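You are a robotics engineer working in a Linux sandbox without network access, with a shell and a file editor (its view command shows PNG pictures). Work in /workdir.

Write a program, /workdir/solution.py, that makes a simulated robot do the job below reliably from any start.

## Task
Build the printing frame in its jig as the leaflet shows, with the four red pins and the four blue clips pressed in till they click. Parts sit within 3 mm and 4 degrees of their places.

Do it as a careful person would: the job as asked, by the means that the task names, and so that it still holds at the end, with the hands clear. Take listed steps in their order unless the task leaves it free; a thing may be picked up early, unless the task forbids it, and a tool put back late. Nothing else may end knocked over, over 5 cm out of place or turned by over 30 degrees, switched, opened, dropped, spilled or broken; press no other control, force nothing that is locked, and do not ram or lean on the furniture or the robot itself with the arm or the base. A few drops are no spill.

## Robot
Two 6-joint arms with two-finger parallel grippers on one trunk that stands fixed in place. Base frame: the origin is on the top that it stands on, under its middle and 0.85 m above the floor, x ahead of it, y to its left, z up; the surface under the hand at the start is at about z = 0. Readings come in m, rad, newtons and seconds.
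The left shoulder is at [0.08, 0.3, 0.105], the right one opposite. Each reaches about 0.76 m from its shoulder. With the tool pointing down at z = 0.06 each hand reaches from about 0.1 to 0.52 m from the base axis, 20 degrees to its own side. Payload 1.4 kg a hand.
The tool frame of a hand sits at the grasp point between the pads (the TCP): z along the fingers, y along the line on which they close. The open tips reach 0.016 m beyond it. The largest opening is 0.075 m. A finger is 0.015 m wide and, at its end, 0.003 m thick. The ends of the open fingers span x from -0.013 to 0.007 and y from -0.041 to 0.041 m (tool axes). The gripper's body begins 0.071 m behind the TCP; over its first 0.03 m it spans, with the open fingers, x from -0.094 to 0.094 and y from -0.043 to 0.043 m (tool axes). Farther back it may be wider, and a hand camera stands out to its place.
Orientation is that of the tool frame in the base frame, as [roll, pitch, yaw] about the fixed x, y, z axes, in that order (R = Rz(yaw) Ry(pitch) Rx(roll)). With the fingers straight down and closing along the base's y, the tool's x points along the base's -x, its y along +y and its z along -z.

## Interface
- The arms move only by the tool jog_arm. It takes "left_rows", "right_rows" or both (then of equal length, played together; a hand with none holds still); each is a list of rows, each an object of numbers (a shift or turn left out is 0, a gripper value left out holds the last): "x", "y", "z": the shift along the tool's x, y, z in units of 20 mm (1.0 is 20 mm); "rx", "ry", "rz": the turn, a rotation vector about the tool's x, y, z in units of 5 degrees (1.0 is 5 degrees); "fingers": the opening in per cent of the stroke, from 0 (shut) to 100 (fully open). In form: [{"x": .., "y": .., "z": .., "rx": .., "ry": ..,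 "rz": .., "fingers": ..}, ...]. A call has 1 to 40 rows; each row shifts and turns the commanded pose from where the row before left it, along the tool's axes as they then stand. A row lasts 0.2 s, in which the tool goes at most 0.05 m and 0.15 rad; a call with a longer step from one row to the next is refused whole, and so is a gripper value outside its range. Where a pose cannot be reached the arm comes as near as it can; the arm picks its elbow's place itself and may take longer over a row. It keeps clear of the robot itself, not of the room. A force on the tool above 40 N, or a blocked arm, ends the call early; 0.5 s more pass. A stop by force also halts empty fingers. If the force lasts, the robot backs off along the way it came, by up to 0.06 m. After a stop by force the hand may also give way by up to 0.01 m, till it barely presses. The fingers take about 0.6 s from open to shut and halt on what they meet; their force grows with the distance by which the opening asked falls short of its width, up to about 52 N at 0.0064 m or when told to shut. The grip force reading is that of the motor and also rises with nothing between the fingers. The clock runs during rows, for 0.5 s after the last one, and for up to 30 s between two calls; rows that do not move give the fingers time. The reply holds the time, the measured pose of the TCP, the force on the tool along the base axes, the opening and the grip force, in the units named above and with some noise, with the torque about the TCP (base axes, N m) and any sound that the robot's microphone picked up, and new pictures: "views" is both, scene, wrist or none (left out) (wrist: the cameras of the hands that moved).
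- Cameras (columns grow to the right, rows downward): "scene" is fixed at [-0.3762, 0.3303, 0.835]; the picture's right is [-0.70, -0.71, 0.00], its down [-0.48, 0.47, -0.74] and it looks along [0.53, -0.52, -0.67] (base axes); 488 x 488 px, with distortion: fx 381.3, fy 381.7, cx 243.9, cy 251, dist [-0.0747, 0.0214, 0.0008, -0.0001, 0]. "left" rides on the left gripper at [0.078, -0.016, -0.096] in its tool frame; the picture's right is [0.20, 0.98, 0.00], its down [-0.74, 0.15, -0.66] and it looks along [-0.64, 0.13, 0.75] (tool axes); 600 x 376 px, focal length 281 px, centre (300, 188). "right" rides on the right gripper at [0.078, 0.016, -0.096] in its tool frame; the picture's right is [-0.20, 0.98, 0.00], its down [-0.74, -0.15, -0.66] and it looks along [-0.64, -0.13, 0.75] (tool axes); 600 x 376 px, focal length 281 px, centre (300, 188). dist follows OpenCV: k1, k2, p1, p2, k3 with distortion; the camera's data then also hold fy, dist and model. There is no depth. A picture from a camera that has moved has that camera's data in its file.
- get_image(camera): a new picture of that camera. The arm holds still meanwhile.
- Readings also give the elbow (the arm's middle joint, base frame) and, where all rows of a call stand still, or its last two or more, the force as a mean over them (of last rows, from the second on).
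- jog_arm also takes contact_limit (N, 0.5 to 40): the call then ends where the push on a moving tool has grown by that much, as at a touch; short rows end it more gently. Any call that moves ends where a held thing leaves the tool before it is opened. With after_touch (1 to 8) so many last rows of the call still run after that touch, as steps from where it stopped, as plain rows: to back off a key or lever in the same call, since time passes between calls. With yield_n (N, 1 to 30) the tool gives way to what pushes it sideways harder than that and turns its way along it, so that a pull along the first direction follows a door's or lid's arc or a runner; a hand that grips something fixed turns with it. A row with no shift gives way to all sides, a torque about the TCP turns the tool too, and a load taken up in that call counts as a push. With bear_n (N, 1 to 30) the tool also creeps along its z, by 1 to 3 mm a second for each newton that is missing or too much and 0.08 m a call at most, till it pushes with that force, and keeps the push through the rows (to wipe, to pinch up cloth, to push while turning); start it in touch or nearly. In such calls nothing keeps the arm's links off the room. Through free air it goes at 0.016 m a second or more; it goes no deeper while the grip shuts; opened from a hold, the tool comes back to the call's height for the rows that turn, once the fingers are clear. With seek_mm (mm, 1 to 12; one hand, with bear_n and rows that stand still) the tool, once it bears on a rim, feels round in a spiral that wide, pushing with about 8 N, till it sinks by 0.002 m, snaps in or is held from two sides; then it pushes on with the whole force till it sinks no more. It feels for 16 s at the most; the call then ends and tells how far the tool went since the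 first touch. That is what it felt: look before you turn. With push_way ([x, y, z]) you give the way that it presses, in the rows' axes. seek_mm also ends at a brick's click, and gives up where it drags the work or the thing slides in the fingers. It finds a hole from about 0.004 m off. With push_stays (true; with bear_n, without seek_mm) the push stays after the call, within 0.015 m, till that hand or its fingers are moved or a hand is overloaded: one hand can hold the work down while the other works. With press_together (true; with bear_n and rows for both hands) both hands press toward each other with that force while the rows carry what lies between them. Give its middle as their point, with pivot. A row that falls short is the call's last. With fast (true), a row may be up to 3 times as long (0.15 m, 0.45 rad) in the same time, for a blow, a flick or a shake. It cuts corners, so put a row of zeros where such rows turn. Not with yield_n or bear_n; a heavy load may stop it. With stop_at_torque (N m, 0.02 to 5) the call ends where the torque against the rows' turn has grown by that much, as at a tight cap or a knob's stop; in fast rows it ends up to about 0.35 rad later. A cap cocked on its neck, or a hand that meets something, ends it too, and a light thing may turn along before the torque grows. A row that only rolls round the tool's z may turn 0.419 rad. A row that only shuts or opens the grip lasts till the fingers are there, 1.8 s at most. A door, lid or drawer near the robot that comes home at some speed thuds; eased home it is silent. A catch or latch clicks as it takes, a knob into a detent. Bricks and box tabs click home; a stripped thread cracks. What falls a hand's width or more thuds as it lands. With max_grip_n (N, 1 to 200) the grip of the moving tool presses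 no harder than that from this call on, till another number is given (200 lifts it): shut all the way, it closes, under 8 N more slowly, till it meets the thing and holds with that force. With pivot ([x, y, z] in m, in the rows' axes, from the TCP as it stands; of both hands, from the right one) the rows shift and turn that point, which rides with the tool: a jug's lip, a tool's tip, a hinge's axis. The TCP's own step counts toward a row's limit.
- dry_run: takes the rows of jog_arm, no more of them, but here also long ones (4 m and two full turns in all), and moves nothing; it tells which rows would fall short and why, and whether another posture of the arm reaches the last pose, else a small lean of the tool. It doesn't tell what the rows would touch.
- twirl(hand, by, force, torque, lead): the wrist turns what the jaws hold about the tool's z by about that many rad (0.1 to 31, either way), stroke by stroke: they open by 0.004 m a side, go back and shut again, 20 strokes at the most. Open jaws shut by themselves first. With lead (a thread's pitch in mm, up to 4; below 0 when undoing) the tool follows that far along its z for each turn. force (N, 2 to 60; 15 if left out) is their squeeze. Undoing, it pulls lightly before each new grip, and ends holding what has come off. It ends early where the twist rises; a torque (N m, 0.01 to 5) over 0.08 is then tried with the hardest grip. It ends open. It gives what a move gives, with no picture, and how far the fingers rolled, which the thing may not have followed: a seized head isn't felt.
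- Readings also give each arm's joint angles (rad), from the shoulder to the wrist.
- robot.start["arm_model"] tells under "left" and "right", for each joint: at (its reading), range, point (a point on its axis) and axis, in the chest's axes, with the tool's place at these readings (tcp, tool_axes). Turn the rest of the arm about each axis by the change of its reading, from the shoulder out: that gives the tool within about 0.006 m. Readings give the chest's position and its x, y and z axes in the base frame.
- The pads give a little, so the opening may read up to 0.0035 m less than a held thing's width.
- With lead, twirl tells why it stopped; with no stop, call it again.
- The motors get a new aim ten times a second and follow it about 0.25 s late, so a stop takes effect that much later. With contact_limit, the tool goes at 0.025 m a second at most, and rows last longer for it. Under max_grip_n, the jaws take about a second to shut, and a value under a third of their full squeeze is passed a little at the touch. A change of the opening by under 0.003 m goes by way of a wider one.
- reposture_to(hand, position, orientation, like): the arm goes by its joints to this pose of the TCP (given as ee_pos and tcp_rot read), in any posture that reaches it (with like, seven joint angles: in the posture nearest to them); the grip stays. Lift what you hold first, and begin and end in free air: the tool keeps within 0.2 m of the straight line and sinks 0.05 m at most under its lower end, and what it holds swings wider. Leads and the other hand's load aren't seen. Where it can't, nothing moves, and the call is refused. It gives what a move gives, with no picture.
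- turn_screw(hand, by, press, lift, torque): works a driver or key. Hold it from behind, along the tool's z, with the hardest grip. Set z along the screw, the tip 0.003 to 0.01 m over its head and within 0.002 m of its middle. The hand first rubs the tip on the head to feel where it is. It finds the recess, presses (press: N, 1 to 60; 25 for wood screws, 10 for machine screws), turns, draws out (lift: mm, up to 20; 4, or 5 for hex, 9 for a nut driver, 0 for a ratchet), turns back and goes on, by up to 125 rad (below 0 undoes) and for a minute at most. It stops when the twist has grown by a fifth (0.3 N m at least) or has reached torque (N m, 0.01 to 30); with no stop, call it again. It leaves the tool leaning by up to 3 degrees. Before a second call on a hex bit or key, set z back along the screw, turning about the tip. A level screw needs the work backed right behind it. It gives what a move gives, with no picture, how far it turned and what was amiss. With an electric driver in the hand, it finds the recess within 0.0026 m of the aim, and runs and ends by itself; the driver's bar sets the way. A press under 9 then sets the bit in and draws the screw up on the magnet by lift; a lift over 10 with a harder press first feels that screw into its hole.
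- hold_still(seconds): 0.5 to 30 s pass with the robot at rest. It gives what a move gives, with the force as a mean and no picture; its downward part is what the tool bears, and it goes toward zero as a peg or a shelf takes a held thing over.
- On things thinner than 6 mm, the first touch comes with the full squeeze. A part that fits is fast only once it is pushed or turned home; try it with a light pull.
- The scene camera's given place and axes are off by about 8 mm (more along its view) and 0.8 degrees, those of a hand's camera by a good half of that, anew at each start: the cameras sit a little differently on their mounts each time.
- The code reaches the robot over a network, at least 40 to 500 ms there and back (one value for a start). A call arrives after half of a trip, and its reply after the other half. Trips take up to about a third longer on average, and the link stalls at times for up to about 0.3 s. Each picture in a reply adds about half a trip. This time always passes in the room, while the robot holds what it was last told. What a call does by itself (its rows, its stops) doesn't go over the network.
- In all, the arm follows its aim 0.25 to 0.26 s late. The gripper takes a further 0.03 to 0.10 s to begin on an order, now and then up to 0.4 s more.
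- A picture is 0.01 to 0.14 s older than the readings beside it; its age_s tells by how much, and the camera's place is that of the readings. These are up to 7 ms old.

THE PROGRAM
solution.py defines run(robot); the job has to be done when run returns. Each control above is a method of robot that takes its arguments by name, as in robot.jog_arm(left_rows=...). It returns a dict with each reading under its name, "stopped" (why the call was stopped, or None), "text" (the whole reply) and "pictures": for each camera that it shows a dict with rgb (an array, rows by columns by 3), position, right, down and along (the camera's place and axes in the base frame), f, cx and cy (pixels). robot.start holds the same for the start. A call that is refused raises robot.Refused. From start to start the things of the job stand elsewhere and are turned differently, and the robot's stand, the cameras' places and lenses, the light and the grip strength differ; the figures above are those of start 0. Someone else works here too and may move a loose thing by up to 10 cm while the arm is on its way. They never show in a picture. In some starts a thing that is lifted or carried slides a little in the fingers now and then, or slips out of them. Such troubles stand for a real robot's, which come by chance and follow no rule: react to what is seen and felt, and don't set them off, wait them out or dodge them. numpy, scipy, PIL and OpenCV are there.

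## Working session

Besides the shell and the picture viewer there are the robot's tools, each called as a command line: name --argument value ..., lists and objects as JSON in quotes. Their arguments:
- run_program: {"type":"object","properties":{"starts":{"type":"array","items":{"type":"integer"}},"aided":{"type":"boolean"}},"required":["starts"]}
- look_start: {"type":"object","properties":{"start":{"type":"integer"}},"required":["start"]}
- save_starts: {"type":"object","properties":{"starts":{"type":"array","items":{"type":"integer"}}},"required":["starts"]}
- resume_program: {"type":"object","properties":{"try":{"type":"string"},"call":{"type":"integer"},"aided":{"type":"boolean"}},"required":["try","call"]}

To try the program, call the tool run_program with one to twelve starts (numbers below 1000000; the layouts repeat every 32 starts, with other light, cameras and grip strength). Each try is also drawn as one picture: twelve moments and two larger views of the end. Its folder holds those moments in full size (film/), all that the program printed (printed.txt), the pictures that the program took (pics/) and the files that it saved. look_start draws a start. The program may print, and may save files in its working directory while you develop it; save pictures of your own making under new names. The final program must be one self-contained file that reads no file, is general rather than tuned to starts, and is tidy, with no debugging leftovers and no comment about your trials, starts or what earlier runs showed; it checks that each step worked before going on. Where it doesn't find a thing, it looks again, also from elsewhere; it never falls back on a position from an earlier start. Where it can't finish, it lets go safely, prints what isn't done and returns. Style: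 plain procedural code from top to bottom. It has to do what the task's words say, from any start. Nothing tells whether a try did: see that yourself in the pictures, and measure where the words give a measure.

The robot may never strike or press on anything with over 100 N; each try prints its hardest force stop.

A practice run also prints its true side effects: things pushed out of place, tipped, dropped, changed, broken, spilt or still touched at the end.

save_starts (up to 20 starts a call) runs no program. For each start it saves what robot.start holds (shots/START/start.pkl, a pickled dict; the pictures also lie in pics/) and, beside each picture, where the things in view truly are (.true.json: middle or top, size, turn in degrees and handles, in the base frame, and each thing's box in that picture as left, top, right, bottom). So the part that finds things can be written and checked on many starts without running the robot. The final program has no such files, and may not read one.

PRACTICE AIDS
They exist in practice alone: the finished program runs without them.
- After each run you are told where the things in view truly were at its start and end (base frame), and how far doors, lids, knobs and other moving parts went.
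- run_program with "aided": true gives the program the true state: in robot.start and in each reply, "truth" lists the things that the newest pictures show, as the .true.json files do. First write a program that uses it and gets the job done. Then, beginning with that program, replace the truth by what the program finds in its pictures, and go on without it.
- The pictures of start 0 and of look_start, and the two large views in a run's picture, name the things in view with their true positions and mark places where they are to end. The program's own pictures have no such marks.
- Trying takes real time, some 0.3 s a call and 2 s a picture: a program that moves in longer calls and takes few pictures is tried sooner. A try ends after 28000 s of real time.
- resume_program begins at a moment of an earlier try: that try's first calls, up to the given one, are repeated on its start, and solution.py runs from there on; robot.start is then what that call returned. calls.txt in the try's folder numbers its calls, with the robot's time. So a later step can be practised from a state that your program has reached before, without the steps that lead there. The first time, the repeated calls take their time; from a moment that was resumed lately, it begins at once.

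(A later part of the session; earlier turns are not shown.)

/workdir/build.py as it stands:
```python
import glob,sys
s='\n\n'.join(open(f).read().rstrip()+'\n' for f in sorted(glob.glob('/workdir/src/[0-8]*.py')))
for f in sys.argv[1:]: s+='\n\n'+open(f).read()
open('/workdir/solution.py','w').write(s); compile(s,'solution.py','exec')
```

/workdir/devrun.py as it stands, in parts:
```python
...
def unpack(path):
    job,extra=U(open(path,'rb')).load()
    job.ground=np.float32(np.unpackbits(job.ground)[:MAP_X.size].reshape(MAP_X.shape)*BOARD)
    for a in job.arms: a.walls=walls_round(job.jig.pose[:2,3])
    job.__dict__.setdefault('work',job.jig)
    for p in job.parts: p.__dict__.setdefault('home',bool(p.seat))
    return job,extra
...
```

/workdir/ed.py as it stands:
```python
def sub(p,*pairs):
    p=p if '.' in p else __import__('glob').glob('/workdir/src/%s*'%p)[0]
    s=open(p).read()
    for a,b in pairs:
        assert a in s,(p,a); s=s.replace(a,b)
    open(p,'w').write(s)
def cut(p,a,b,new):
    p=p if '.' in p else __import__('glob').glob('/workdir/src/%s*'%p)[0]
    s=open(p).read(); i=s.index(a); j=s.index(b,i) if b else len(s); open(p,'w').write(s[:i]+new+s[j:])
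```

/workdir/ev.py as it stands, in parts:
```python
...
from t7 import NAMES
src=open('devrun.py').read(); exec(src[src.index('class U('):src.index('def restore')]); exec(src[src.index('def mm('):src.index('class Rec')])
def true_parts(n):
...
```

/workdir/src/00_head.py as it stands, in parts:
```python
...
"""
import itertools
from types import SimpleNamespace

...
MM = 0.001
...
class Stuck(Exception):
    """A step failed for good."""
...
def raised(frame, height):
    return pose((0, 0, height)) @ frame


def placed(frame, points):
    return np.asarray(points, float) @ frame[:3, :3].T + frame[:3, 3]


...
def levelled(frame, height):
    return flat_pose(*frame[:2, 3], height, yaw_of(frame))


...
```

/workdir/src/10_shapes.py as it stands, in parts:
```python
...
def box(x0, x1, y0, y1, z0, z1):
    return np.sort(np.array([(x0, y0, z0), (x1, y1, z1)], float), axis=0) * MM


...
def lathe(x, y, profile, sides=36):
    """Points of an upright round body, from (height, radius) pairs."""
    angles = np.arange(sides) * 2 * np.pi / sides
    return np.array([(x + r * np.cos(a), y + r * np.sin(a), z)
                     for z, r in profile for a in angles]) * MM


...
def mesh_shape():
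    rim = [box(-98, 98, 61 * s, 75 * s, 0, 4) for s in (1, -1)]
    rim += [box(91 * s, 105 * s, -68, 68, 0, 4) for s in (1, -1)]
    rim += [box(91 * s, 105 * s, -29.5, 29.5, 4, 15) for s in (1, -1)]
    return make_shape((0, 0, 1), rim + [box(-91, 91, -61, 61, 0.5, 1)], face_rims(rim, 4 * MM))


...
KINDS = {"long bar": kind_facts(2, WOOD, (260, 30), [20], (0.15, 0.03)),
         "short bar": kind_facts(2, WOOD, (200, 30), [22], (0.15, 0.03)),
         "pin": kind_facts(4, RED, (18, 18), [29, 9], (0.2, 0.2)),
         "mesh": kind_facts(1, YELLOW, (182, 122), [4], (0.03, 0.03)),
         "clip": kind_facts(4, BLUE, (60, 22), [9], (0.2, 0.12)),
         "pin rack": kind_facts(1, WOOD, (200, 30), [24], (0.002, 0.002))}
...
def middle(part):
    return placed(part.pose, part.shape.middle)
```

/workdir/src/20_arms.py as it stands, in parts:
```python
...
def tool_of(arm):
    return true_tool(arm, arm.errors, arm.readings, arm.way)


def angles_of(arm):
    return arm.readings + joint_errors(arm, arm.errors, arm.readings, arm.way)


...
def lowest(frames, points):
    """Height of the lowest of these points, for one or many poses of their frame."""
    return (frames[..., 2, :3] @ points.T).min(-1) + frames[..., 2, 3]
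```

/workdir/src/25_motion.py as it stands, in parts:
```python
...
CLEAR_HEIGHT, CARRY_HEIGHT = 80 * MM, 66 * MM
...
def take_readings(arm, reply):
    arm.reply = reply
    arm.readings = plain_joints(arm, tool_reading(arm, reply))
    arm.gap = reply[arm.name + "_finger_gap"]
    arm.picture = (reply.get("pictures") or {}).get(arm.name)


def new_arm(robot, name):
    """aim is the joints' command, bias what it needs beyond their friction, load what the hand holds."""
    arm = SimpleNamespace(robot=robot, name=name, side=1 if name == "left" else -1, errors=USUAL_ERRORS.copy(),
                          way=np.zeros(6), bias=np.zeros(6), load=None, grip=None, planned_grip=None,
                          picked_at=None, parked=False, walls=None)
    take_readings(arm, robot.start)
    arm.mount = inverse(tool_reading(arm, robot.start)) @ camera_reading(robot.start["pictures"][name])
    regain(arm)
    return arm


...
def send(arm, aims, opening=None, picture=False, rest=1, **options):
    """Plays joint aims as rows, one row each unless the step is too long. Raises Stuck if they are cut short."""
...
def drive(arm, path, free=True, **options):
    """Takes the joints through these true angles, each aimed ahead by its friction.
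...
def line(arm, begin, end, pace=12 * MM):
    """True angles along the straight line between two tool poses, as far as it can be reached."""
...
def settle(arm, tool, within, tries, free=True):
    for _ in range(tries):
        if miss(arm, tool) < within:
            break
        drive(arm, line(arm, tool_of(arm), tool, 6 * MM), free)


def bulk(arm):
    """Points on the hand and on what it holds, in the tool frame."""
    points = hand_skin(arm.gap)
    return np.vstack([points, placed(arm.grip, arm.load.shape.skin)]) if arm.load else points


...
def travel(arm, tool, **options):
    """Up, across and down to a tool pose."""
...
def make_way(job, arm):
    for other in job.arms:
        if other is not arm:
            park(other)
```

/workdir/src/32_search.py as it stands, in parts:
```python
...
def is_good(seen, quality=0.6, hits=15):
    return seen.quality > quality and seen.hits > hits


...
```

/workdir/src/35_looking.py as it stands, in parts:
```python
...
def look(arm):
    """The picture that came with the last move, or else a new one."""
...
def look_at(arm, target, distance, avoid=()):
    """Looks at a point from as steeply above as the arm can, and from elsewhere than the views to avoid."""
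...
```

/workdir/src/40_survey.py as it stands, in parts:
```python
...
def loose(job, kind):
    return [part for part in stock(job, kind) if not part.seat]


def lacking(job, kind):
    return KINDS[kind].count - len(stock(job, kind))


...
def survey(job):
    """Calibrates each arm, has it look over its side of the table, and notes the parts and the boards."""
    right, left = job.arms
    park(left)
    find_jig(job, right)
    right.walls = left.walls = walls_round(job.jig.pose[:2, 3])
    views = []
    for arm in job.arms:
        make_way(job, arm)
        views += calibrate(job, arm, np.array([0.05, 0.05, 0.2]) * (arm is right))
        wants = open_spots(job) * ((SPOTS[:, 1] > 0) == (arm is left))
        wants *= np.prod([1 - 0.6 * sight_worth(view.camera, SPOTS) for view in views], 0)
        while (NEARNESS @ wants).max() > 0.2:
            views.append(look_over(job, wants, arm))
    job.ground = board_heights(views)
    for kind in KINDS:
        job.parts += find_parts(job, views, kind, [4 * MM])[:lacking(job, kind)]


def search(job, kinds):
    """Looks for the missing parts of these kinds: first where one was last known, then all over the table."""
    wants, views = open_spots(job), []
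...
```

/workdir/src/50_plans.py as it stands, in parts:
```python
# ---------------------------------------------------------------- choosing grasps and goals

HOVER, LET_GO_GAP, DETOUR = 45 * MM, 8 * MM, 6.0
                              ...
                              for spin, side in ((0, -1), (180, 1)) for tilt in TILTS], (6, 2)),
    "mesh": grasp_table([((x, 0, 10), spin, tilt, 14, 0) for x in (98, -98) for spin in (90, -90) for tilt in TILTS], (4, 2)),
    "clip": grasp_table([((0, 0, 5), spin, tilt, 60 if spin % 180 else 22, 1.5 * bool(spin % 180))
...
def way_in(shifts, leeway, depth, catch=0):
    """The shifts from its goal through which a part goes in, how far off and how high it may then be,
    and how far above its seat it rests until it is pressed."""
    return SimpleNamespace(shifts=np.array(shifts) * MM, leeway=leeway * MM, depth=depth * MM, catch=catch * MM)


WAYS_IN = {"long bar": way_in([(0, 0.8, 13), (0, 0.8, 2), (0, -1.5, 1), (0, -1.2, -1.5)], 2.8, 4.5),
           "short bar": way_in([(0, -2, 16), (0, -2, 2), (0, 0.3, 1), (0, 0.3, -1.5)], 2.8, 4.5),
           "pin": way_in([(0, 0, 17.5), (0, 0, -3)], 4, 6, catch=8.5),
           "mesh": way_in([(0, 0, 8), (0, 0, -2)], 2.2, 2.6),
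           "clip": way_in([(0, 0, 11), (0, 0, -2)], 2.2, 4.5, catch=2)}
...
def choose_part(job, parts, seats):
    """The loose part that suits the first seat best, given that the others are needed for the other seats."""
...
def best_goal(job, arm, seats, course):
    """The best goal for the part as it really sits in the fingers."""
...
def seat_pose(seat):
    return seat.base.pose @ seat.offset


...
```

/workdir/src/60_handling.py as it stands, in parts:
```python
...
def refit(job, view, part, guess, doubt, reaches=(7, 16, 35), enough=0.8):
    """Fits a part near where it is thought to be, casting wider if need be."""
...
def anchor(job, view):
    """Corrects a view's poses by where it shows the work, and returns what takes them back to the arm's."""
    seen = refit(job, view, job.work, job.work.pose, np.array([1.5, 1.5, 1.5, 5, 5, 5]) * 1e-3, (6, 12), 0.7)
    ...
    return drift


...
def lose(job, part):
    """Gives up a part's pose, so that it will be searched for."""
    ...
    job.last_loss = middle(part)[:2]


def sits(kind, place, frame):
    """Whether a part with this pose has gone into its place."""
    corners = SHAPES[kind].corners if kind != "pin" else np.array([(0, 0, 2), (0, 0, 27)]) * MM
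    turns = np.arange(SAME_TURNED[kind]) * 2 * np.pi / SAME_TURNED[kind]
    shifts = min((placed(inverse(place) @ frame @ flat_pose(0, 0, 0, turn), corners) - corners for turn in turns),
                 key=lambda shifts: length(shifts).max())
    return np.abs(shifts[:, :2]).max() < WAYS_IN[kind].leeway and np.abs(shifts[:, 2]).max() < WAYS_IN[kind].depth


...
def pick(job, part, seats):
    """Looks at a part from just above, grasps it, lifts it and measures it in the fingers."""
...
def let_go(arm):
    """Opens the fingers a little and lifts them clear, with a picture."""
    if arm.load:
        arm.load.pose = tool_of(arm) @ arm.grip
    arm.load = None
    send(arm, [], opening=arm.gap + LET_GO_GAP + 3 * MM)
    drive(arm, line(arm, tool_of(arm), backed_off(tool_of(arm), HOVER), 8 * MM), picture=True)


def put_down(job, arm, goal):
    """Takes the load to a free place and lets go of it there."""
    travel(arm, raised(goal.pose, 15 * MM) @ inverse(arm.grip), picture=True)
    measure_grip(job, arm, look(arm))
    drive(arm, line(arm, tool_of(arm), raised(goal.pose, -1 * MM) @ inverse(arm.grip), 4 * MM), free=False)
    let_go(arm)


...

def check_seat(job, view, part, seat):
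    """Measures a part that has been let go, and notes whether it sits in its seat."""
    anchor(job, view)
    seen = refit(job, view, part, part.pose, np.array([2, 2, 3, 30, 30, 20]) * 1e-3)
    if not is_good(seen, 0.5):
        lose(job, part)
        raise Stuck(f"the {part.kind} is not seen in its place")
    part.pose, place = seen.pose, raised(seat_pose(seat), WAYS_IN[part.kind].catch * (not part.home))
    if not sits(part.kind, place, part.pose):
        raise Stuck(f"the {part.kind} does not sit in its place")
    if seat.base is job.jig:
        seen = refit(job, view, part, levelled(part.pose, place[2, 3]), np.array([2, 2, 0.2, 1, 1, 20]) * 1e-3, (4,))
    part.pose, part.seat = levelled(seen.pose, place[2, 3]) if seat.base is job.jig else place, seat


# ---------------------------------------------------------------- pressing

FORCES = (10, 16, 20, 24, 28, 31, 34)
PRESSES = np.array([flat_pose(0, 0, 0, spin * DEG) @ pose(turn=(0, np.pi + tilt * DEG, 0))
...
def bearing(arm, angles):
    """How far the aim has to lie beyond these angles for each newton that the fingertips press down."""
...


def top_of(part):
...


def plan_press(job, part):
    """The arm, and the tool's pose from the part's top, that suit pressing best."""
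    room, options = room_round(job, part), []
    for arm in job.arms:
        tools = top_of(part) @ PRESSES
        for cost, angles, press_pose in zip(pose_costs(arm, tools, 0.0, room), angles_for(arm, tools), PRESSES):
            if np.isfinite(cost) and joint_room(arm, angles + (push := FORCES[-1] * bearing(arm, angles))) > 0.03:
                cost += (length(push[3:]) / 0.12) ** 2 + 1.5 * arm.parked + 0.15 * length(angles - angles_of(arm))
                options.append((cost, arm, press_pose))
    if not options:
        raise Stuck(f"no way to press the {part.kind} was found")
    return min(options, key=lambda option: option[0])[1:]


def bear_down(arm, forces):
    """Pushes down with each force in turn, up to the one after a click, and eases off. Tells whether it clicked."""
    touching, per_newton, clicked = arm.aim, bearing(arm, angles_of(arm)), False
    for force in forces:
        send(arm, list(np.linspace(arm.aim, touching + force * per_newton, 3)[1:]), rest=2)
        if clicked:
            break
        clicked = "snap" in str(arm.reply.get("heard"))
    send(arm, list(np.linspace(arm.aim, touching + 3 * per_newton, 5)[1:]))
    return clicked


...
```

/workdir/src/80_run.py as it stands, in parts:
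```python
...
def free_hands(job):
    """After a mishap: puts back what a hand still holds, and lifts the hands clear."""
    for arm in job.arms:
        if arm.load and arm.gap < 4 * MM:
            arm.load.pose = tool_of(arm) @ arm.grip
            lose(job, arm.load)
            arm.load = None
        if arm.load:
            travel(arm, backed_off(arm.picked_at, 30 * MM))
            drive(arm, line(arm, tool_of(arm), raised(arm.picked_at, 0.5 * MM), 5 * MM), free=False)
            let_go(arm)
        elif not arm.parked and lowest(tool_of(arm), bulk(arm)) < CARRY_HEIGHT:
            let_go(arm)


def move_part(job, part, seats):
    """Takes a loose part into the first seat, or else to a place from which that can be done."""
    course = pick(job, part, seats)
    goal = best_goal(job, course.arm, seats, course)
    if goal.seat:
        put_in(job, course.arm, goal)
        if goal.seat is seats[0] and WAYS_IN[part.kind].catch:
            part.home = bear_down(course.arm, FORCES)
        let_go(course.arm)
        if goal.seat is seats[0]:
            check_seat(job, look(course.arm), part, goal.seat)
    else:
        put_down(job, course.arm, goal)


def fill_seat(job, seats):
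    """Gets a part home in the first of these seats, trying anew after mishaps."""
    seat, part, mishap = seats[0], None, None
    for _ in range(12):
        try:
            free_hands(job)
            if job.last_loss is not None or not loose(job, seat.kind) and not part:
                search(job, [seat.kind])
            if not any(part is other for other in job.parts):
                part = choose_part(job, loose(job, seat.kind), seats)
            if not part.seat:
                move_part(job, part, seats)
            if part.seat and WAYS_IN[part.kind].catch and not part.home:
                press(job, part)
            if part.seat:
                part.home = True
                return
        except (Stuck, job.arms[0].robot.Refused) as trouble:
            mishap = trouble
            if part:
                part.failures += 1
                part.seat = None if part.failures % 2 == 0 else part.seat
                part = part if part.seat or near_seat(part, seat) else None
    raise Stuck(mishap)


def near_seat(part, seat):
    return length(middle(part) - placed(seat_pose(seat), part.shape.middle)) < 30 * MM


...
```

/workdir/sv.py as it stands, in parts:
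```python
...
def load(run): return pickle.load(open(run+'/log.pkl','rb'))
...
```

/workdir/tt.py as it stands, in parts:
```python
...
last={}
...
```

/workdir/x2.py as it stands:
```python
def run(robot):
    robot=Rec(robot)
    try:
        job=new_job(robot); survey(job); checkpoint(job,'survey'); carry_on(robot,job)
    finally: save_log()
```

View /workdir/v/a.png

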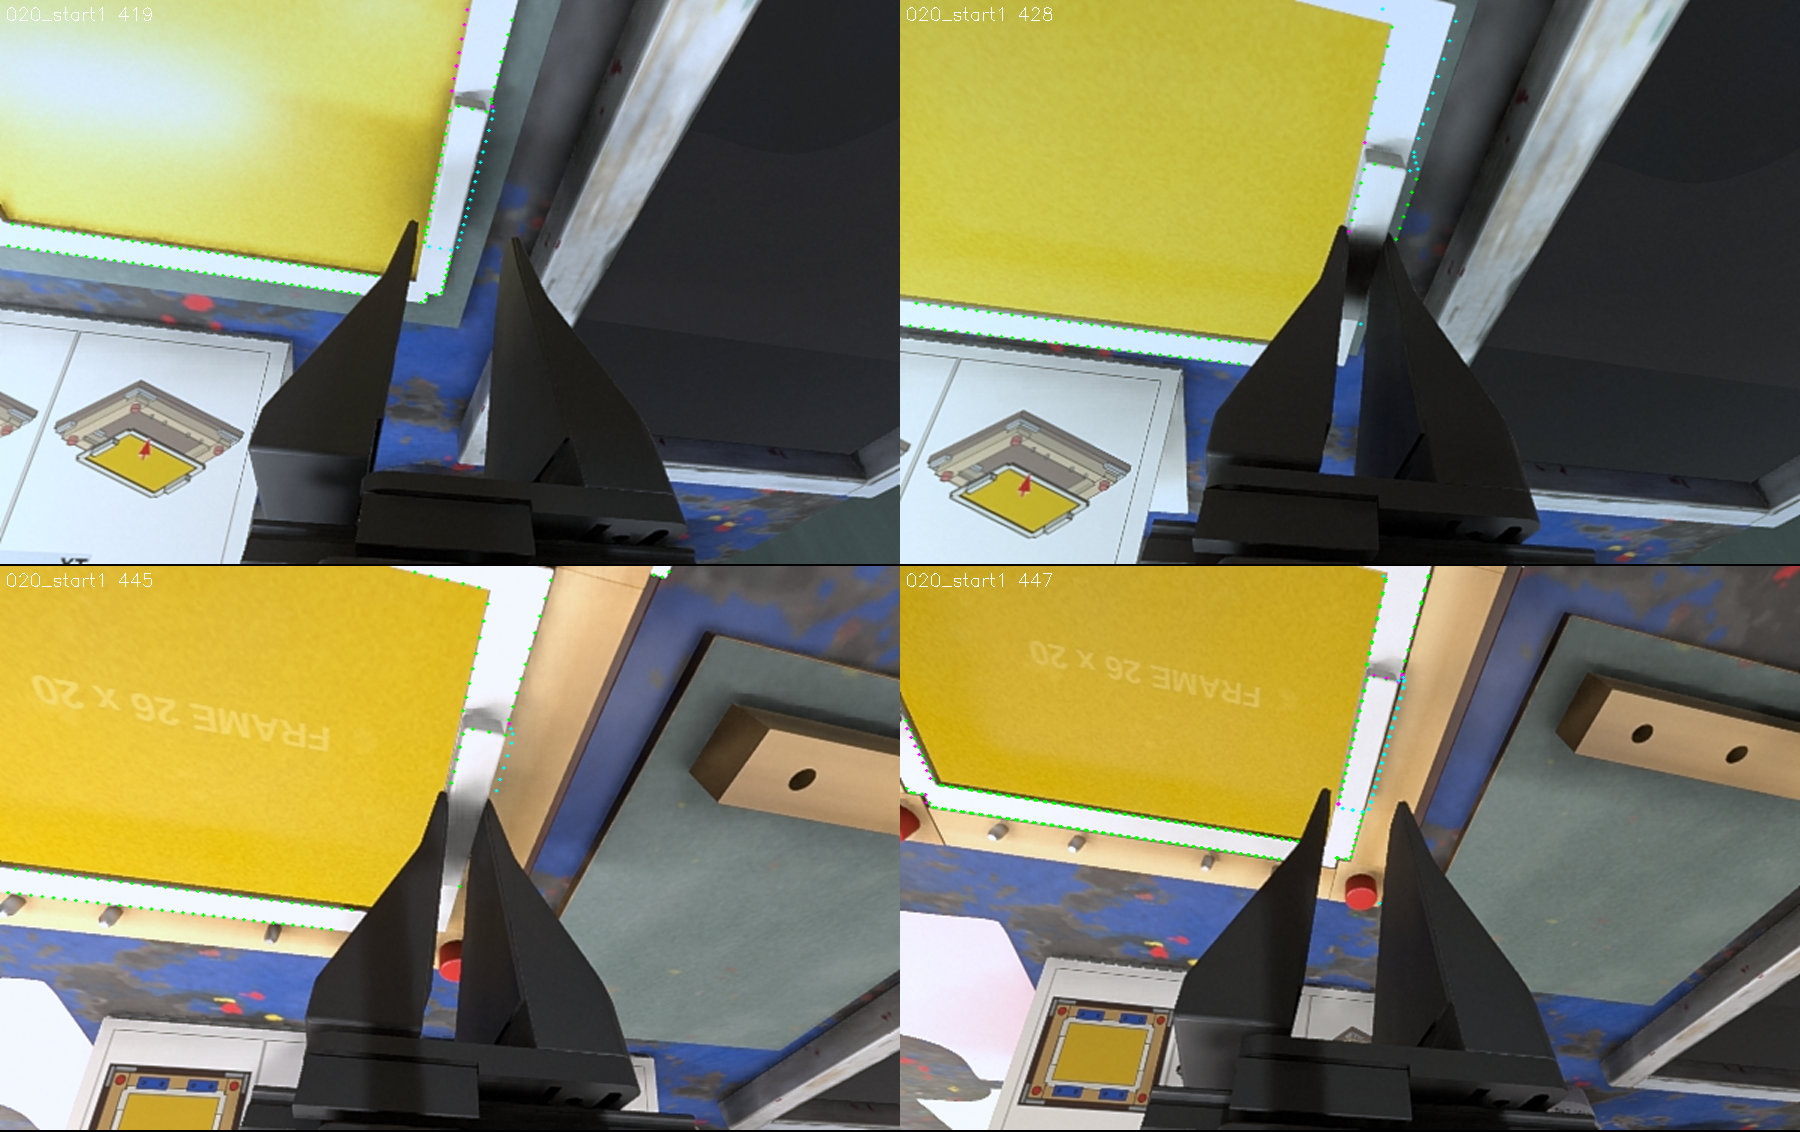

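```bash
cd /workdir; python3 - <<'E'
from ed import *
sub('00',("import itertools\n","import contextlib\nimport itertools\n"))
sub('10',("box(91 * s, 105 * s, -29.5, 29.5, 4, 15)","box(91 * s, 103.2 * s, -29.5, 29.5, 4, 15)"))
sub('50',("spin, tilt, 14, 0) for x in (98, -98)","spin, tilt, 12, 0) for x in (97, -97)"),
('''"mesh": way_in([(0, 0, 8), (0, 0, -2)], 2.2, 2.6),''','''"mesh": way_in([(0, 0, 8), (0, 0, -1), *lathe(0, 0, [(-1.5, 2.4)], 6) / MM, (0, 0, -2)], 2.2, 2.2),'''))
sub('25',('''    arm.picture = (reply''','''    arm.clicks += str(reply.get("heard")).count("snap") - str(reply.get("heard")).count("pop")
    arm.picture = (reply'''),("picked_at=None, parked","picked_at=None, clicks=0, parked"))
sub('60',('''    return np.abs(shifts[:, :2]).max() < WAYS_IN[kind].leeway and np.abs(shifts[:, 2]).max() < WAYS_IN[kind].depth''',
'''    way = WAYS_IN[kind]
    return np.abs(shifts[:, :2]).max() < way.leeway and -way.depth - way.catch < shifts[:, 2].min() <= shifts[:, 2].max() < way.depth'''),
('''    if arm.load:
        arm.load.pose = tool_of(arm) @ arm.grip
    arm.load = None
''','''    if arm.load:
        arm.load.pose, arm.load = tool_of(arm) @ arm.grip, None
'''))
cut('60','def check_seat','# ------','''def check_seat(job, view, part, seat):
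    """Measures a part that has been let go, and notes whether it sits in its seat."""
    anchor(job, view)
    seen = refit(job, view, part, part.pose, np.array([2, 2, 3, 30, 30, 20]) * 1e-3)
    if not is_good(seen, 0.5):
        lose(job, part)
        raise Stuck(f"the {part.kind} is not seen in its place")
    part.pose, part.seat, place = seen.pose, None, seat_pose(seat)
    if not sits(part.kind, raised(place, WAYS_IN[part.kind].catch), part.pose):
        raise Stuck(f"the {part.kind} does not sit in its place")
    if seat.base is job.jig:
        seen = refit(job, view, part, levelled(part.pose, place[2, 3]), np.array([2, 2, 0.2, 1, 1, 20]) * 1e-3, (4,))
        part.pose = levelled(seen.pose, place[2, 3])
    part.seat, part.home = seat, not WAYS_IN[part.kind].catch


''')
sub('60',("FORCES = (10, 16, 20, 24, 28, 31, 34)","HELD_FORCES, FORCES = (10, 16, 20, 24), (12, 18, 22, 26, 30, 34, 38)"),
("(push := FORCES[-1] * bearing(arm, angles))","(push := 30 * bearing(arm, angles))"))
cut('60','def bear_down',None,'''def bear_down(arm, part, seat, forces):
    """Pushes down with each force in turn until the part clicks home, and eases off."""
    touching, per_newton, clicks = arm.aim, bearing(arm, angles_of(arm)), arm.clicks
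    with contextlib.suppress(Stuck):
        for force in forces:
            if arm.clicks <= clicks:
                send(arm, list(np.linspace(arm.aim, touching + force * per_newton, 3)[1:]), rest=2)
        send(arm, list(np.linspace(arm.aim, touching + 3 * per_newton, 5)[1:]))
    if arm.clicks > clicks:
        part.pose, part.seat, part.home, arm.load = seat_pose(seat), seat, True, None


def press(job, part):
    """Presses a part with the shut fingertips. If it stays high without a click, it has to be put in anew."""
    arm, press_pose = plan_press(job, part)
    make_way(job, arm)
    travel(arm, raised(top_of(part) @ press_pose, 16 * MM), opening=0, picture=True)
    tool = anchor(job, look(arm)) @ top_of(part) @ press_pose
    settle(arm, raised(tool, 6 * MM), 1.2 * MM, 4)
    drive(arm, line(arm, tool_of(arm), raised(tool, -3 * MM), 3 * MM), free=False)
    bear_down(arm, part, part.seat, FORCES)
    drive(arm, line(arm, tool_of(arm), raised(tool, HOVER), 6 * MM), free=False, picture=not part.home)
    if not part.home:
        check_seat(job, look(arm), part, part.seat)
        if middle(part)[2] - placed(seat_pose(part.seat), part.shape.middle)[2] > 5 * MM:
            part.seat = None
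        raise Stuck(f"the {part.kind} did not click")
''')
cut('80','def move_part','def near_seat','''def move_part(job, part, seats):
    """Takes a loose part into the first seat, or else to a place from which that can be done."""
    course = pick(job, part, seats)
    arm = course.arm
    goal = best_goal(job, arm, seats, course)
    (put_in if goal.seat else put_down)(job, arm, goal)
    if goal.seat is seats[0] and WAYS_IN[part.kind].catch:
        bear_down(arm, part, goal.seat, HELD_FORCES)
    let_go(arm)
    if goal.seat is seats[0] and not part.home:
        check_seat(job, look_at(arm, middle(part), 0.25) if part.kind == "mesh" else look(arm), part, goal.seat)


def fill_seat(job, seats):
    """Gets a part home in the first of these seats, trying anew after mishaps."""
    seat, part, mishap = seats[0], None, None
    for _ in range(12):
        try:
            free_hands(job)
            if part and part.home:
                return
            if job.last_loss is not None or not loose(job, seat.kind) and not part:
                search(job, [seat.kind])
            if not any(part is other for other in job.parts):
                part = choose_part(job, loose(job, seat.kind), seats)
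            if part.seat:
                press(job, part)
            else:
                move_part(job, part, seats)
        except (Stuck, job.arms[0].robot.Refused) as trouble:
            mishap = trouble
            if part:
                part.failures += 1
                part = part if part.seat or near_seat(part, seat) else None
    raise Stuck(mishap)


''')
sub('60',('''    """Takes the load to a free place and lets go of it there."""''','''    """Takes the load to a free place and lowers it there."""'''),
('''4 * MM), free=False)
    let_go(arm)
''','''4 * MM), free=False)
'''))
sub('80',("for _ in range(12):","for _ in range(14):"),('''        elif not arm.parked and lowest(tool_of(arm), bulk(arm)) < CARRY_HEIGHT:''','''        elif not arm.parked and lowest(tool_of(arm), bulk(arm)) < 50 * MM:'''))
sub('40',('''[:lacking(job, kind)]


def search''','''[:lacking(job, kind)]
    search(job, KINDS)


def search'''))
sub('devrun.py',("    for p in job.parts: p.__dict__","    for a in job.arms: a.__dict__.setdefault('clicks',0)\n    for p in job.parts: p.__dict__"),("cap=5","cap=9"))
E
grep -n "heard" runs/022_start1/trace.txt | head -2; python3 - <<'E'
import pickle
for e in pickle.load(open('/workdir/runs/022_start1/log.pkl','rb')):
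    if e[0]=='call' and e[4].get('heard'): print(repr(e[4]['heard']))
E
cat ev.py; cat t7.py
```

```text
'snap'
'pop'
from sv import *
import json,time
from t7 import NAMES
src=open('devrun.py').read(); exec(src[src.index('class U('):src.index('def restore')]); exec(src[src.index('def mm('):src.index('class Rec')])
def true_parts(n):
    T=json.load(open(f'shots/{n%32}/pics/000_scene.true.json'))['things']
    return [(NAMES[t['name']],np.array(t['centre']),t['yaw'],t['tilt']) for t in T if t['name'] in NAMES]
def survey_views(run,job,L,upto):
    V=[]
    for e in L:
        if e[0]=='view' and e[1]<=upto:
            v=view_of(run,L,e[1]); V.append(aim_view(job.arms[e[2]=='left'],v))
    return V
def first_ck(run): return sorted(glob.glob(run+'/ck_*.pkl'),key=lambda f:int(f.split('_')[-1][:-4]))[0]
def compare(run,parts):
    T=true_parts(int(run.split('start')[1])); D=[]
    for k,c,y,t in T:
        c2=[p for p in parts if p.kind==k]
        D.append(min([(length(middle(p)-c),i,p) for i,p in enumerate(c2)] or [(9,0,None)]))
    off=np.median([middle(p)-c for (d,_,p),(k,c,y,t) in zip(D,T) if d<.03],0); o=[]; used=[]
    for (d,_,p),(k,c,y,t) in zip(D,T):
        if d>.03: o.append('MISS %s %s t%d'%(k,c[:2],t)); continue
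        used.append(id(p)); e=middle(p)-c-off; dy=((yaw_of(p.pose)/DEG-y+180)%360-180) if 'bar' in k else 0; dt=tilt_of(p.pose)/DEG-t
        if length(e)>.005 or abs(dy)>3 or abs(dt)>5: o.append('OFF %s %s e %s yaw %.0f tilt %.0f/%d'%(k,c[:2],mm(e,0),dy,dt+t,t))
    o+=['EXTRA %s %s'%(p.kind,middle(p)) for p in parts if id(p) not in used and p.kind!='pin rack']
    if not [p for p in parts if p.kind=='pin rack']: o.append('NO RACK')
    print(run[5:],'off',mm(off,0),*o,sep='\n   ')
if __name__=='__main__':
    for run in sys.argv[2:]:
        ck=first_ck(run); job,_=unpack(ck)
        if sys.argv[1]=='redo':
            L=load(run); V=survey_views(run,job,L,int(ck.split('_')[-1][:-4])); job.parts=[]; t=time.process_time()
            for kind in KINDS: job.parts+=find_parts(job,V,kind,[4*MM])[:lacking(job,kind)]
            print(len(V),'views %.0fs'%(time.process_time()-t))
        compare(run,job.parts)
# offline planner check on the true layouts
from dbg import *
import json,time
NAMES={'long frame bar':'long bar','short frame bar':'short bar','yellow mesh panel':'mesh','red corner pin':'pin','blue mesh clip':'clip'}
def fake(i):
    s=pickle.load(open(f'shots/{i}/start.pkl','rb')); rb=SimpleNamespace(start=s)
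    T=json.load(open(f'shots/{i}/pics/000_scene.true.json'))['things']
    job=SimpleNamespace(arms=[new_arm(rb,n) for n in('right','left')],parts=[])
    my=[t for t in T if 'mesh panel board' in t['name']] or [t for t in T if 'yellow' in t['name']]
    jy=min((-.05,-.15,-.25),key=lambda y:abs(my[0]['centre'][1]-.295-y)); jx=.312
    if i in(15,17,19,29): jx=.262; jy=-.2 if i!=17 else -.3
    if i==20: jy=-.3; jx=.312
    job.jig=new_part('jig',flat_pose(jx,jy,0,90*DEG))
    for a in job.arms: a.walls=walls_round((jx,jy))
    job.ground=np.float32(((abs(MAP_X-jx-.039)<.17)&(abs(MAP_Y-jy+.31)<.135)|(abs(MAP_X-jx-.075)<.135)&(abs(MAP_Y-jy-.295)<.12))*BOARD)
    job.parts.append(new_part('pin rack',flat_pose(jx-.025,jy+.295,.008,90*DEG)))
    for t in T:
        if t['name'] not in NAMES: continue
        k=NAMES[t['name']]; sh=SHAPES[k]; best=None
        for az in (np.arange(72)*5*DEG if t['tilt']>1 else [0]):
            F=pose(turn=t['tilt']*DEG*np.array([np.cos(az),np.sin(az),0]))@flat_pose(0,0,0,t['yaw']*DEG); F[:3,3]=t['centre']-placed(F,sh.middle)
            c=clash(job.ground,F,sh.skin)+3*abs(lowest(F,sh.corners)-max(0,t['foot_top_z'][0]))+(1e-3*np.cos(az-i) if k=='pin' else 0)
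            if best is None or c<best[0]: best=c,F
        job.parts.append(new_part(k,tidied(k,best[1])))
    return job
if __name__=='__main__':
  for i in map(int,sys.argv[1:]):
    job=fake(i); out=[]; t0=time.time()
    for kind in('long bar','short bar','pin','mesh','clip'):
        seats=seats_for(job,kind); out.append('|')
        while seats:
            loose=[p for p in stock(job,kind) if not p.seat]
            if not loose: break
            part=choose_part(job,loose,seats)
            for k in range(4):
                try: c=plan(job,part,seats,job.arms)
                except Stuck: out.append('XX%s%s/%d'%(kind,middle(part)[:2].round(2),tilt_of(part.pose)/DEG)); break
                G=GRASPS[kind]; arm=c.arm; arm.grip=inverse(G.poses[c.grasp]); arm.load=part; arm.gap=G.widths[c.grasp]
                g=best_goal(job,arm,seats,c); tl=180-tilt_of(part.pose@G.poses[c.grasp])/DEG
                out.append('%s%.0f'%(arm.name[0],c.cost)+('t%d'%round(tl) if tl>3 else '')+('e' if arm.gap>.05 else '')+('' if g.seat is seats[0] else 'H' if g.seat else 'S'))
                part.pose=tidied(kind,g.pose)
                if g.seat is seats[0]: break
                if kind=='pin' and not g.seat and part.pose[2,2]<-.1: part.pose=raised(part.pose,-.009)@pose(turn=(-18*DEG,0,0))
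            part.seat=seats.pop(0); part.pose=seat_pose(part.seat)
    print(i,'%.0fs'%(time.time()-t0),*out,flush=True)
```

```bash
cd /workdir
python3 build.py devrun.py x2.py
```

```text
(no output)
```

run_program --starts '[0,2,3,12]' --aided true

```text
start 0: the program ran to its end; ended at 1259 s after 530 calls; force stops 0; side effects: fr short1 is still touched; picture: runs/023_start0/film.png
truly, at the start (base frame, m): long frame bar middle [0.211, -0.46, 0.024], turned -90.0 degrees; short frame bar middle [0.314, -0.593, 0.02], turned 93.0 degrees; long frame bar middle [0.263, -0.46, 0.024], turned 90.0 degrees; short frame bar middle [0.415, -0.419, 0.02], turned 0.0 degrees; yellow mesh panel middle [0.427, 0.145, 0.016], turned -90.0 degrees; red corner pin middle [0.515, 0.01, 0.017], turned -23.0 degrees; blue mesh clip middle [0.056, -0.473, 0.005], turned 9.0 degrees; red corner pin middle [0.226, 0.195, 0.017], turned 17.0 degrees; blue mesh clip middle [0.566, -0.559, 0.006], turned 61.0 degrees; red corner pin middle [0.327, 0.112, 0.025], turned 28.0 degrees; blue mesh clip middle [0.413, -0.52, 0.013], turned -63.0 degrees; red corner pin middle [0.243, 0.229, 0.017], turned -179.0 degrees; blue mesh clip middle [0.433, -0.609, 0.011], turned -122.0 degrees; mesh panel board middle [0.387, 0.145, 0.016], turned -90.0 degrees; front panel of the first station middle [0.127, -0.782, 0.0], its own corners [[0.088, -0.624, 0.0], [0.084, -0.925, 0.0], [0.19, -0.949, 0.0], [0.202, -0.63, 0.0]], 100% lying open; sample screen middle [0.425, 0.47, 0.013], turned -90.0 degrees
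truly, at the end (base frame, m): long frame bar middle [0.398, -0.149, 0.032], turned 90.0 degrees; short frame bar middle [0.314, -0.593, 0.02], turned 93.0 degrees; long frame bar middle [0.226, -0.149, 0.032], turned -90.0 degrees; short frame bar middle [0.309, -0.265, 0.049], turned 0.0 degrees; yellow mesh panel middle [0.427, 0.145, 0.016], turned -90.0 degrees; red corner pin middle [0.515, 0.01, 0.017], turned -23.0 degrees; blue mesh clip middle [0.056, -0.473, 0.005], turned 9.0 degrees; red corner pin middle [0.226, 0.195, 0.017], turned 17.0 degrees; blue mesh clip middle [0.566, -0.559, 0.006], turned 61.0 degrees; red corner pin middle [0.327, 0.112, 0.025], turned 28.0 degrees; blue mesh clip middle [0.413, -0.52, 0.013], turned -63.0 degrees; red corner pin middle [0.243, 0.229, 0.017], turned -179.0 degrees; blue mesh clip middle [0.433, -0.609, 0.011], turned -122.0 degrees; frame jig middle [0.312, -0.15, 0.013], turned -90.0 degrees; frame bar board middle [0.351, -0.46, 0.004], turned -90.0 degrees; small squeegee middle [0.237, 0.47, 0.034], turned -90.0 degrees
too many: the short bar does not go into its place

start 2: the program ran to its end; ended at 1270 s after 482 calls; force stops 3, the hardest at 41 N; side effects: none; picture: runs/023_start2/film.png
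truly, at the start (base frame, m): long frame bar middle [0.16, -0.514, 0.02], turned 88.0 degrees; short frame bar middle [0.403, -0.34, 0.02], turned -2.0 degrees; long frame bar middle [0.263, -0.46, 0.024], turned 90.0 degrees; short frame bar middle [0.486, -0.424, 0.02], turned 7.0 degrees; yellow mesh panel middle [0.416, 0.156, 0.016], turned 77.0 degrees; red corner pin middle [0.244, 0.108, 0.017], turned -157.0 degrees; blue mesh clip middle [0.481, -0.6, 0.012], turned 74.0 degrees; red corner pin middle [0.273, 0.263, 0.025], turned 26.0 degrees; blue mesh clip middle [0.416, -0.608, 0.01], turned -159.0 degrees; red corner pin middle [0.219, 0.148, 0.017], turned -3.0 degrees; blue mesh clip middle [0.314, -0.607, 0.011], turned 109.0 degrees; red corner pin middle [0.268, 0.208, 0.026], turned 66.0 degrees; blue mesh clip middle [0.525, -0.502, 0.012], turned -120.0 degrees; mesh panel board middle [0.387, 0.145, 0.016], turned -90.0 degrees; front panel of the first station middle [0.127, -0.782, 0.0], its own corners [[0.088, -0.624, 0.0], [0.084, -0.925, 0.0], [0.19, -0.949, 0.0], [0.202, -0.63, 0.0]], 100% lying open; sample screen middle [0.425, 0.47, 0.013], turned -90.0 degrees
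truly, at the end (base frame, m): long frame bar middle [0.398, -0.149, 0.032], turned 90.0 degrees; short frame bar middle [0.312, -0.034, 0.028], turned 180.0 degrees; long frame bar middle [0.227, -0.15, 0.032], turned -90.0 degrees; short frame bar middle [0.313, -0.265, 0.028], turned 0.0 degrees; yellow mesh panel middle [0.313, -0.149, 0.044], turned 90.0 degrees; red corner pin middle [0.398, -0.264, 0.036], turned 144.0 degrees; red corner pin middle [0.227, -0.035, 0.035], turned -14.0 degrees; blue mesh clip middle [0.395, -0.199, 0.045], turned -91.0 degrees; red corner pin middle [0.227, -0.265, 0.035], turned -104.0 degrees; red corner pin middle [0.398, -0.034, 0.035], turned 26.0 degrees; blue mesh clip middle [0.525, -0.502, 0.012], turned -120.0 degrees; frame jig middle [0.312, -0.15, 0.013], turned -90.0 degrees; small squeegee middle [0.237, 0.47, 0.034], turned -90.0 degrees; frame bar board middle [0.351, -0.46, 0.004], turned -90.0 degrees; printing frame leaflet middle [0.648, -0.038, 0.133], turned -92.0 degrees; fabric panel middle [0.67, -0.342, 0.0], its own corners [[0.527, -0.389, 0.0], [0.816, -0.379, 0.0], [0.812, -0.269, 0.0], [0.523, -0.279, 0.0]], 100% lying open
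truly, parts that move: first near wing screw turns from 0 (shut) to 180 (open) degrees: 0 at the start, 0 to 0 on the way, 0 at the end; first near register stop slides from -40 (shut) to 40 (open) mm: 0 at the start, 0 to 0 on the way, 0 at the end
too many: the clip did not click

start 3: the program ran to its end; ended at 599 s after 111 calls; force stops 0; side effects: none; picture: runs/023_start3/film.png
truly, at the start (base frame, m): long frame bar middle [0.313, -0.563, 0.024], turned 90.0 degrees; short frame bar middle [0.415, -0.355, 0.02], turned -180.0 degrees; long frame bar middle [0.263, -0.46, 0.024], turned 90.0 degrees; short frame bar middle [0.525, -0.412, 0.02], turned 178.0 degrees; yellow mesh panel middle [0.427, 0.145, 0.016], turned -90.0 degrees; red corner pin middle [0.219, 0.219, 0.009], turned 178.0 degrees; blue mesh clip middle [0.548, -0.558, 0.006], turned -124.0 degrees; red corner pin middle [0.531, 0.129, 0.017], turned -22.0 degrees; blue mesh clip middle [0.076, -0.485, 0.005], turned 150.0 degrees; red corner pin middle [0.178, 0.258, 0.017], turned -31.0 degrees; blue mesh clip middle [0.457, -0.606, 0.011], turned 154.0 degrees; red corner pin middle [0.131, -0.133, 0.017], turned -161.0 degrees; blue mesh clip middle [0.6, -0.468, 0.005], turned 25.0 degrees; mesh panel board middle [0.387, 0.145, 0.016], turned -90.0 degrees; front panel of the first station middle [0.127, -0.782, 0.0], its own corners [[0.088, -0.624, 0.0], [0.084, -0.925, 0.0], [0.19, -0.949, 0.0], [0.202, -0.63, 0.0]], 100% lying open; sample screen middle [0.425, 0.47, 0.013], turned -90.0 degrees
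truly, at the end (base frame, m): long frame bar middle [0.398, -0.151, 0.032], turned 90.0 degrees; short frame bar middle [0.415, -0.355, 0.02], turned 180.0 degrees; long frame bar middle [0.263, -0.46, 0.024], turned 90.0 degrees; short frame bar middle [0.525, -0.412, 0.02], turned 178.0 degrees; yellow mesh panel middle [0.427, 0.145, 0.016], turned -90.0 degrees; red corner pin middle [0.219, 0.219, 0.009], turned 178.0 degrees; blue mesh clip middle [0.548, -0.558, 0.006], turned -124.0 degrees; red corner pin middle [0.531, 0.129, 0.017], turned -22.0 degrees; blue mesh clip middle [0.076, -0.485, 0.005], turned 150.0 degrees; red corner pin middle [0.178, 0.258, 0.017], turned -31.0 degrees; blue mesh clip middle [0.457, -0.606, 0.011], turned 154.0 degrees; red corner pin middle [0.131, -0.133, 0.017], turned -161.0 degrees; blue mesh clip middle [0.6, -0.468, 0.005], turned 25.0 degrees; frame bar board middle [0.351, -0.46, 0.004], turned -90.0 degrees; small squeegee middle [0.237, 0.47, 0.034], turned -90.0 degrees; frame jig middle [0.312, -0.15, 0.013], turned -90.0 degrees
too many: the long bar is no longer where it was

start 12: the program ran to its end; ended at 960 s after 292 calls; force stops 0; side effects: fr jig was pushed out of place; sample screen was pushed out of place; picture: runs/023_start12/film.png
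truly, at the start (base frame, m): long frame bar middle [0.209, -0.467, 0.024], turned -89.0 degrees; short frame bar middle [0.41, -0.358, 0.02], turned -179.0 degrees; long frame bar middle [0.26, -0.466, 0.024], turned 91.0 degrees; short frame bar middle [0.412, -0.422, 0.02], turned 1.0 degrees; yellow mesh panel middle [0.427, 0.145, 0.016], turned -90.0 degrees; red corner pin middle [0.489, -0.049, 0.017], turned 62.0 degrees; blue mesh clip middle [0.458, -0.626, 0.01], turned -107.0 degrees; red corner pin middle [0.179, 0.093, 0.017], turned -131.0 degrees; blue mesh clip middle [0.372, -0.556, 0.013], turned 47.0 degrees; red corner pin middle [0.21, 0.154, 0.017], turned -52.0 degrees; blue mesh clip middle [0.078, -0.456, 0.005], turned -98.0 degrees; red corner pin middle [0.311, 0.153, 0.025], turned -98.0 degrees; blue mesh clip middle [0.512, -0.556, 0.013], turned 154.0 degrees; mesh panel board middle [0.387, 0.145, 0.016], turned -90.0 degrees; front panel of the first station middle [0.127, -0.782, 0.0], its own corners [[0.088, -0.624, 0.0], [0.084, -0.925, 0.0], [0.19, -0.949, 0.0], [0.202, -0.63, 0.0]], 100% lying open; sample screen middle [0.425, 0.47, 0.013], turned -90.0 degrees
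truly, at the end (base frame, m): long frame bar middle [0.416, 0.04, 0.037], turned 65.0 degrees; short frame bar middle [0.393, 0.191, 0.028], turned 153.0 degrees; long frame bar middle [0.265, 0.119, 0.032], turned -115.0 degrees; short frame bar middle [0.291, -0.025, 0.033], turned -27.0 degrees; yellow mesh panel middle [0.48, 0.352, 0.016], turned -100.0 degrees; red corner pin middle [0.367, -0.064, 0.044], turned -2.0 degrees; blue mesh clip middle [0.458, -0.626, 0.01], turned -107.0 degrees; red corner pin middle [0.215, 0.016, 0.043], turned -159.0 degrees; blue mesh clip middle [0.372, -0.556, 0.013], turned 47.0 degrees; red corner pin middle [0.403, 0.08, 0.025], turned -45.0 degrees; blue mesh clip middle [0.078, -0.456, 0.005], turned -98.0 degrees; red corner pin middle [0.393, 0.357, 0.025], turned -156.0 degrees; blue mesh clip middle [0.512, -0.556, 0.013], turned 154.0 degrees; mesh panel board middle [0.443, 0.365, 0.016], turned -98.0 degrees; fabric panel middle [0.449, 0.511, 0.009], its own corners [[0.396, 0.614, 0.0], [0.483, 0.463, 0.023], [0.547, 0.445, 0.019], [0.505, 0.615, 0.0]], 69% lying open; front panel of the first station middle [0.127, -0.782, 0.0], its own corners [[0.088, -0.624, 0.0], [0.084, -0.925, 0.0], [0.19, -0.949, 0.0], [0.202, -0.63, 0.0]], 100% lying open
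truly, parts that move: first near wing screw turns from 0 (shut) to 180 (open) degrees: 0 at the start, 0 to 0 on the way, 0 at the end
too many: no way to grasp the pin was found
```

```bash
cd /workdir; cat > tf.sh <<'E'
#!/bin/bash
# tf.sh RUN [from] [to] : short trace
grep -v " drive\|  jig\|found\|fit jig\|fit frame\|grip gap\|  fit\|push" runs/*$1/trace.txt | awk -v a=${2:-0} -v b=${3:-9999} '$1>=a && $1<=b' | cut -c1-${W:-110}
E
chmod +x tf.sh; ./tf.sh 023_start12 150 260; python3 tt.py 023_start12 jig,bar 190 300 | cut -c1-200 | head -20
```

```text
155 532s   at -0.2 -0.2 11.8 | -0.1 -0.2 0.3
155 532s sits short bar False -0.2 -0.2 11.8 | -0.1 -0.2 0.3
156 534s   at 0.5 -0.3 19.3 | -0.1 0.5 0.1
160 541s   at -0.9 -1.8 10.0 | -0.2 0.9 0.4
160 541s sits short bar False -0.9 -1.8 10.0 | -0.2 0.9 0.4
161 542s   at -0.9 0.6 21.1 | -0.1 1.1 0.4
162 544s   at 0.0 -2.2 15.3 | 0.2 0.1 -0.2
164 548s   at -0.6 -0.8 10.6 | -0.1 0.5 0.3
164 548s sits short bar False -0.6 -0.8 10.6 | -0.1 0.5 0.3
165 550s   at -0.6 0.6 20.9 | -0.2 0.5 0.4
166 551s   at -0.7 -2.6 16.3 | -0.1 -0.0 -0.0
172 560s   at -1.8 -0.9 11.0 | -0.0 0.1 -0.1
172 560s sits short bar False -1.8 -0.9 11.0 | -0.0 0.1 -0.1
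173 562s   at -1.9 0.6 21.3 | -0.1 -0.1 0.3
174 563s   at 0.6 -3.0 16.4 | -0.1 -0.1 -0.1
178 570s   at 1.2 0.7 -0.5 | 0.0 -0.0 -0.1
178 570s sits short bar True 1.2 0.7 -0.5 | 0.0 -0.0 -0.1
180 573s sits short bar True 1.1 1.1 -0.7 | 1.1 -0.1 -0.1
180 573s CHECKPOINT short bar
180 573s plan short bar 416 -358 19 tilt 0 right cost 0.6 g 36 tooltilt 0 open 46 1
181 578s plan short bar 416 -358 19 tilt 0 right cost 0.6 g 36 tooltilt 0 open 46 1
185 584s goal 317 -35 16 seat
186 592s   at 1.5 -1.4 31.8 | 0.0 0.2 0.2
187 594s   at 0.9 -2.0 16.2 | -0.0 0.1 0.1
191 601s   at -0.5 -0.5 0.1 | 0.0 0.8 0.5
191 601s sits short bar True -0.5 -0.5 0.1 | 0.0 0.8 0.5
193 604s sits short bar True -0.4 -0.4 -1.1 | 0.3 0.2 0.4
193 604s CHECKPOINT short bar
193 604s plan pin 213 153 17 tilt 0 right cost 1.6 g 80 tooltilt 10 open 34 18
194 610s STUCK the pin is no longer where it was
197 630s plan pin 476 -38 31 tilt 8 right cost 1.7 g 224 tooltilt 13 open 34 18
200 650s STUCK the pin is no longer where it was
201 656s plan pin 494 -47 16 tilt 0 right cost 2.7 g 16 tooltilt 20 open 34 18
203 667s plan pin 493 -49 15 tilt 0 right cost 2.2 g 192 tooltilt 20 open 34 18
205 677s plan pin 493 -49 15 tilt 0 right cost 2.2 g 192 tooltilt 20 open 34 18
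214 691s goal 403 -265 26 seat
215 698s   at 0.1 -1.4 30.7 | -0.3 -1.0 0.1
216 699s   at 0.5 -0.5 18.7 | -0.1 0.7 -0.2
218 703s   at -1.4 -0.2 -1.6 | 0.5 1.0 0.1
218 703s sits pin True -1.4 -0.2 -1.6 | 0.5 1.0 0.1
225 714s sits pin True -1.1 0.8 -3.9 | 0.3 0.2 -39.6
225 714s press right tilt 12
229 723s SOUND snap
231 728s CHECKPOINT pin
231 728s plan pin 183 93 15 tilt 0 right cost 0.8 g 0 tooltilt 0 open 34 18
232 734s plan pin 183 93 15 tilt 0 right cost 0.8 g 0 tooltilt 0 open 34 18
238 744s goal 233 -265 26 seat
239 752s   at 2.0 -0.7 33.4 | -0.1 -0.4 -0.3
240 753s   at 3.5 -0.5 19.3 | -0.1 -0.9 -0.4
241 754s   at 0.7 -0.1 18.7 | 0.3 1.2 -0.0
247 763s STUCK the pin is not seen in the fingers
252 780s plan pin 208 27 48 tilt 16 right cost 1.2 g 116 tooltilt 9 open 34 18
253 786s STUCK the pin is no longer where it was
256 806s plan pin 214 13 22 tilt 6 right cost 0.6 g 216 tooltilt 6 open 34 18
259 828s STUCK the pin is no longer where it was
190 long 398 -150 32 yaw 90.0 tilt 0 foot 16 ; short 313 -33 45 yaw 180.0 tilt 0 foot 32 ; long 227 -150 32 yaw -90.0 tilt 0 foot 16 ; short 313 -265 28 yaw 0.0 tilt 0 foot 16 ; frame 312 -150 13 yaw 
191 short 312 -35 28 yaw -180.0 tilt 0 foot 16
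218 short 312 -35 28 yaw 180.0 tilt 0 foot 16 ; short 313 -266 28 yaw 0.0 tilt 0 foot 16
220 long 398 -151 32 yaw 90.0 tilt 0 foot 16
224 short 312 -266 28 yaw 0.0 tilt 0 foot 16
247 long 397 -151 32 yaw 90.0 tilt 0 foot 16 ; short 311 -266 28 yaw 0.0 tilt 0 foot 16
248 long 411 46 48 yaw 62.0 tilt 7 foot 17 ; short 394 193 31 yaw 153.0 tilt 6 foot 17 ; long 259 124 38 yaw -119.0 tilt 4 foot 16 ; short 280 -16 51 yaw -27.0 tilt 9 foot 27 ; frame 341 84 13 yaw -11
249 long 411 46 48 yaw 62.0 tilt 7 foot 16 ; short 394 193 30 yaw 153.0 tilt 6 foot 16 ; long 259 124 38 yaw -119.0 tilt 3 foot 16 ; short 280 -17 50 yaw -27.0 tilt 9 foot 26
250 long 411 44 44 yaw 62.0 tilt 6 foot 16 ; short 394 192 30 yaw 153.0 tilt 5 foot 16 ; long 261 123 37 yaw -118.0 tilt 3 foot 16 ; short 282 -18 45 yaw -28.0 tilt 5 foot 25
251 long 411 45 44 yaw 62.0 tilt 7 foot 16 ; short 394 193 31 yaw 153.0 tilt 5 foot 17 ; long 260 123 38 yaw -118.0 tilt 4 foot 16
252 long 416 42 37 yaw 65.0 tilt 2 foot 16 ; short 393 191 28 yaw 154.0 tilt 0 foot 16 ; long 265 119 32 yaw -115.0 tilt 0 foot 16 ; short 291 -23 33 yaw -27.0 tilt 3 foot 16
269 short 393 191 28 yaw 154.0 tilt 1 foot 16
270 long 416 40 37 yaw 65.0 tilt 2 foot 16 ; short 393 191 28 yaw 153.0 tilt 0 foot 16 ; short 291 -25 33 yaw -27.0 tilt 3 foot 16
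```

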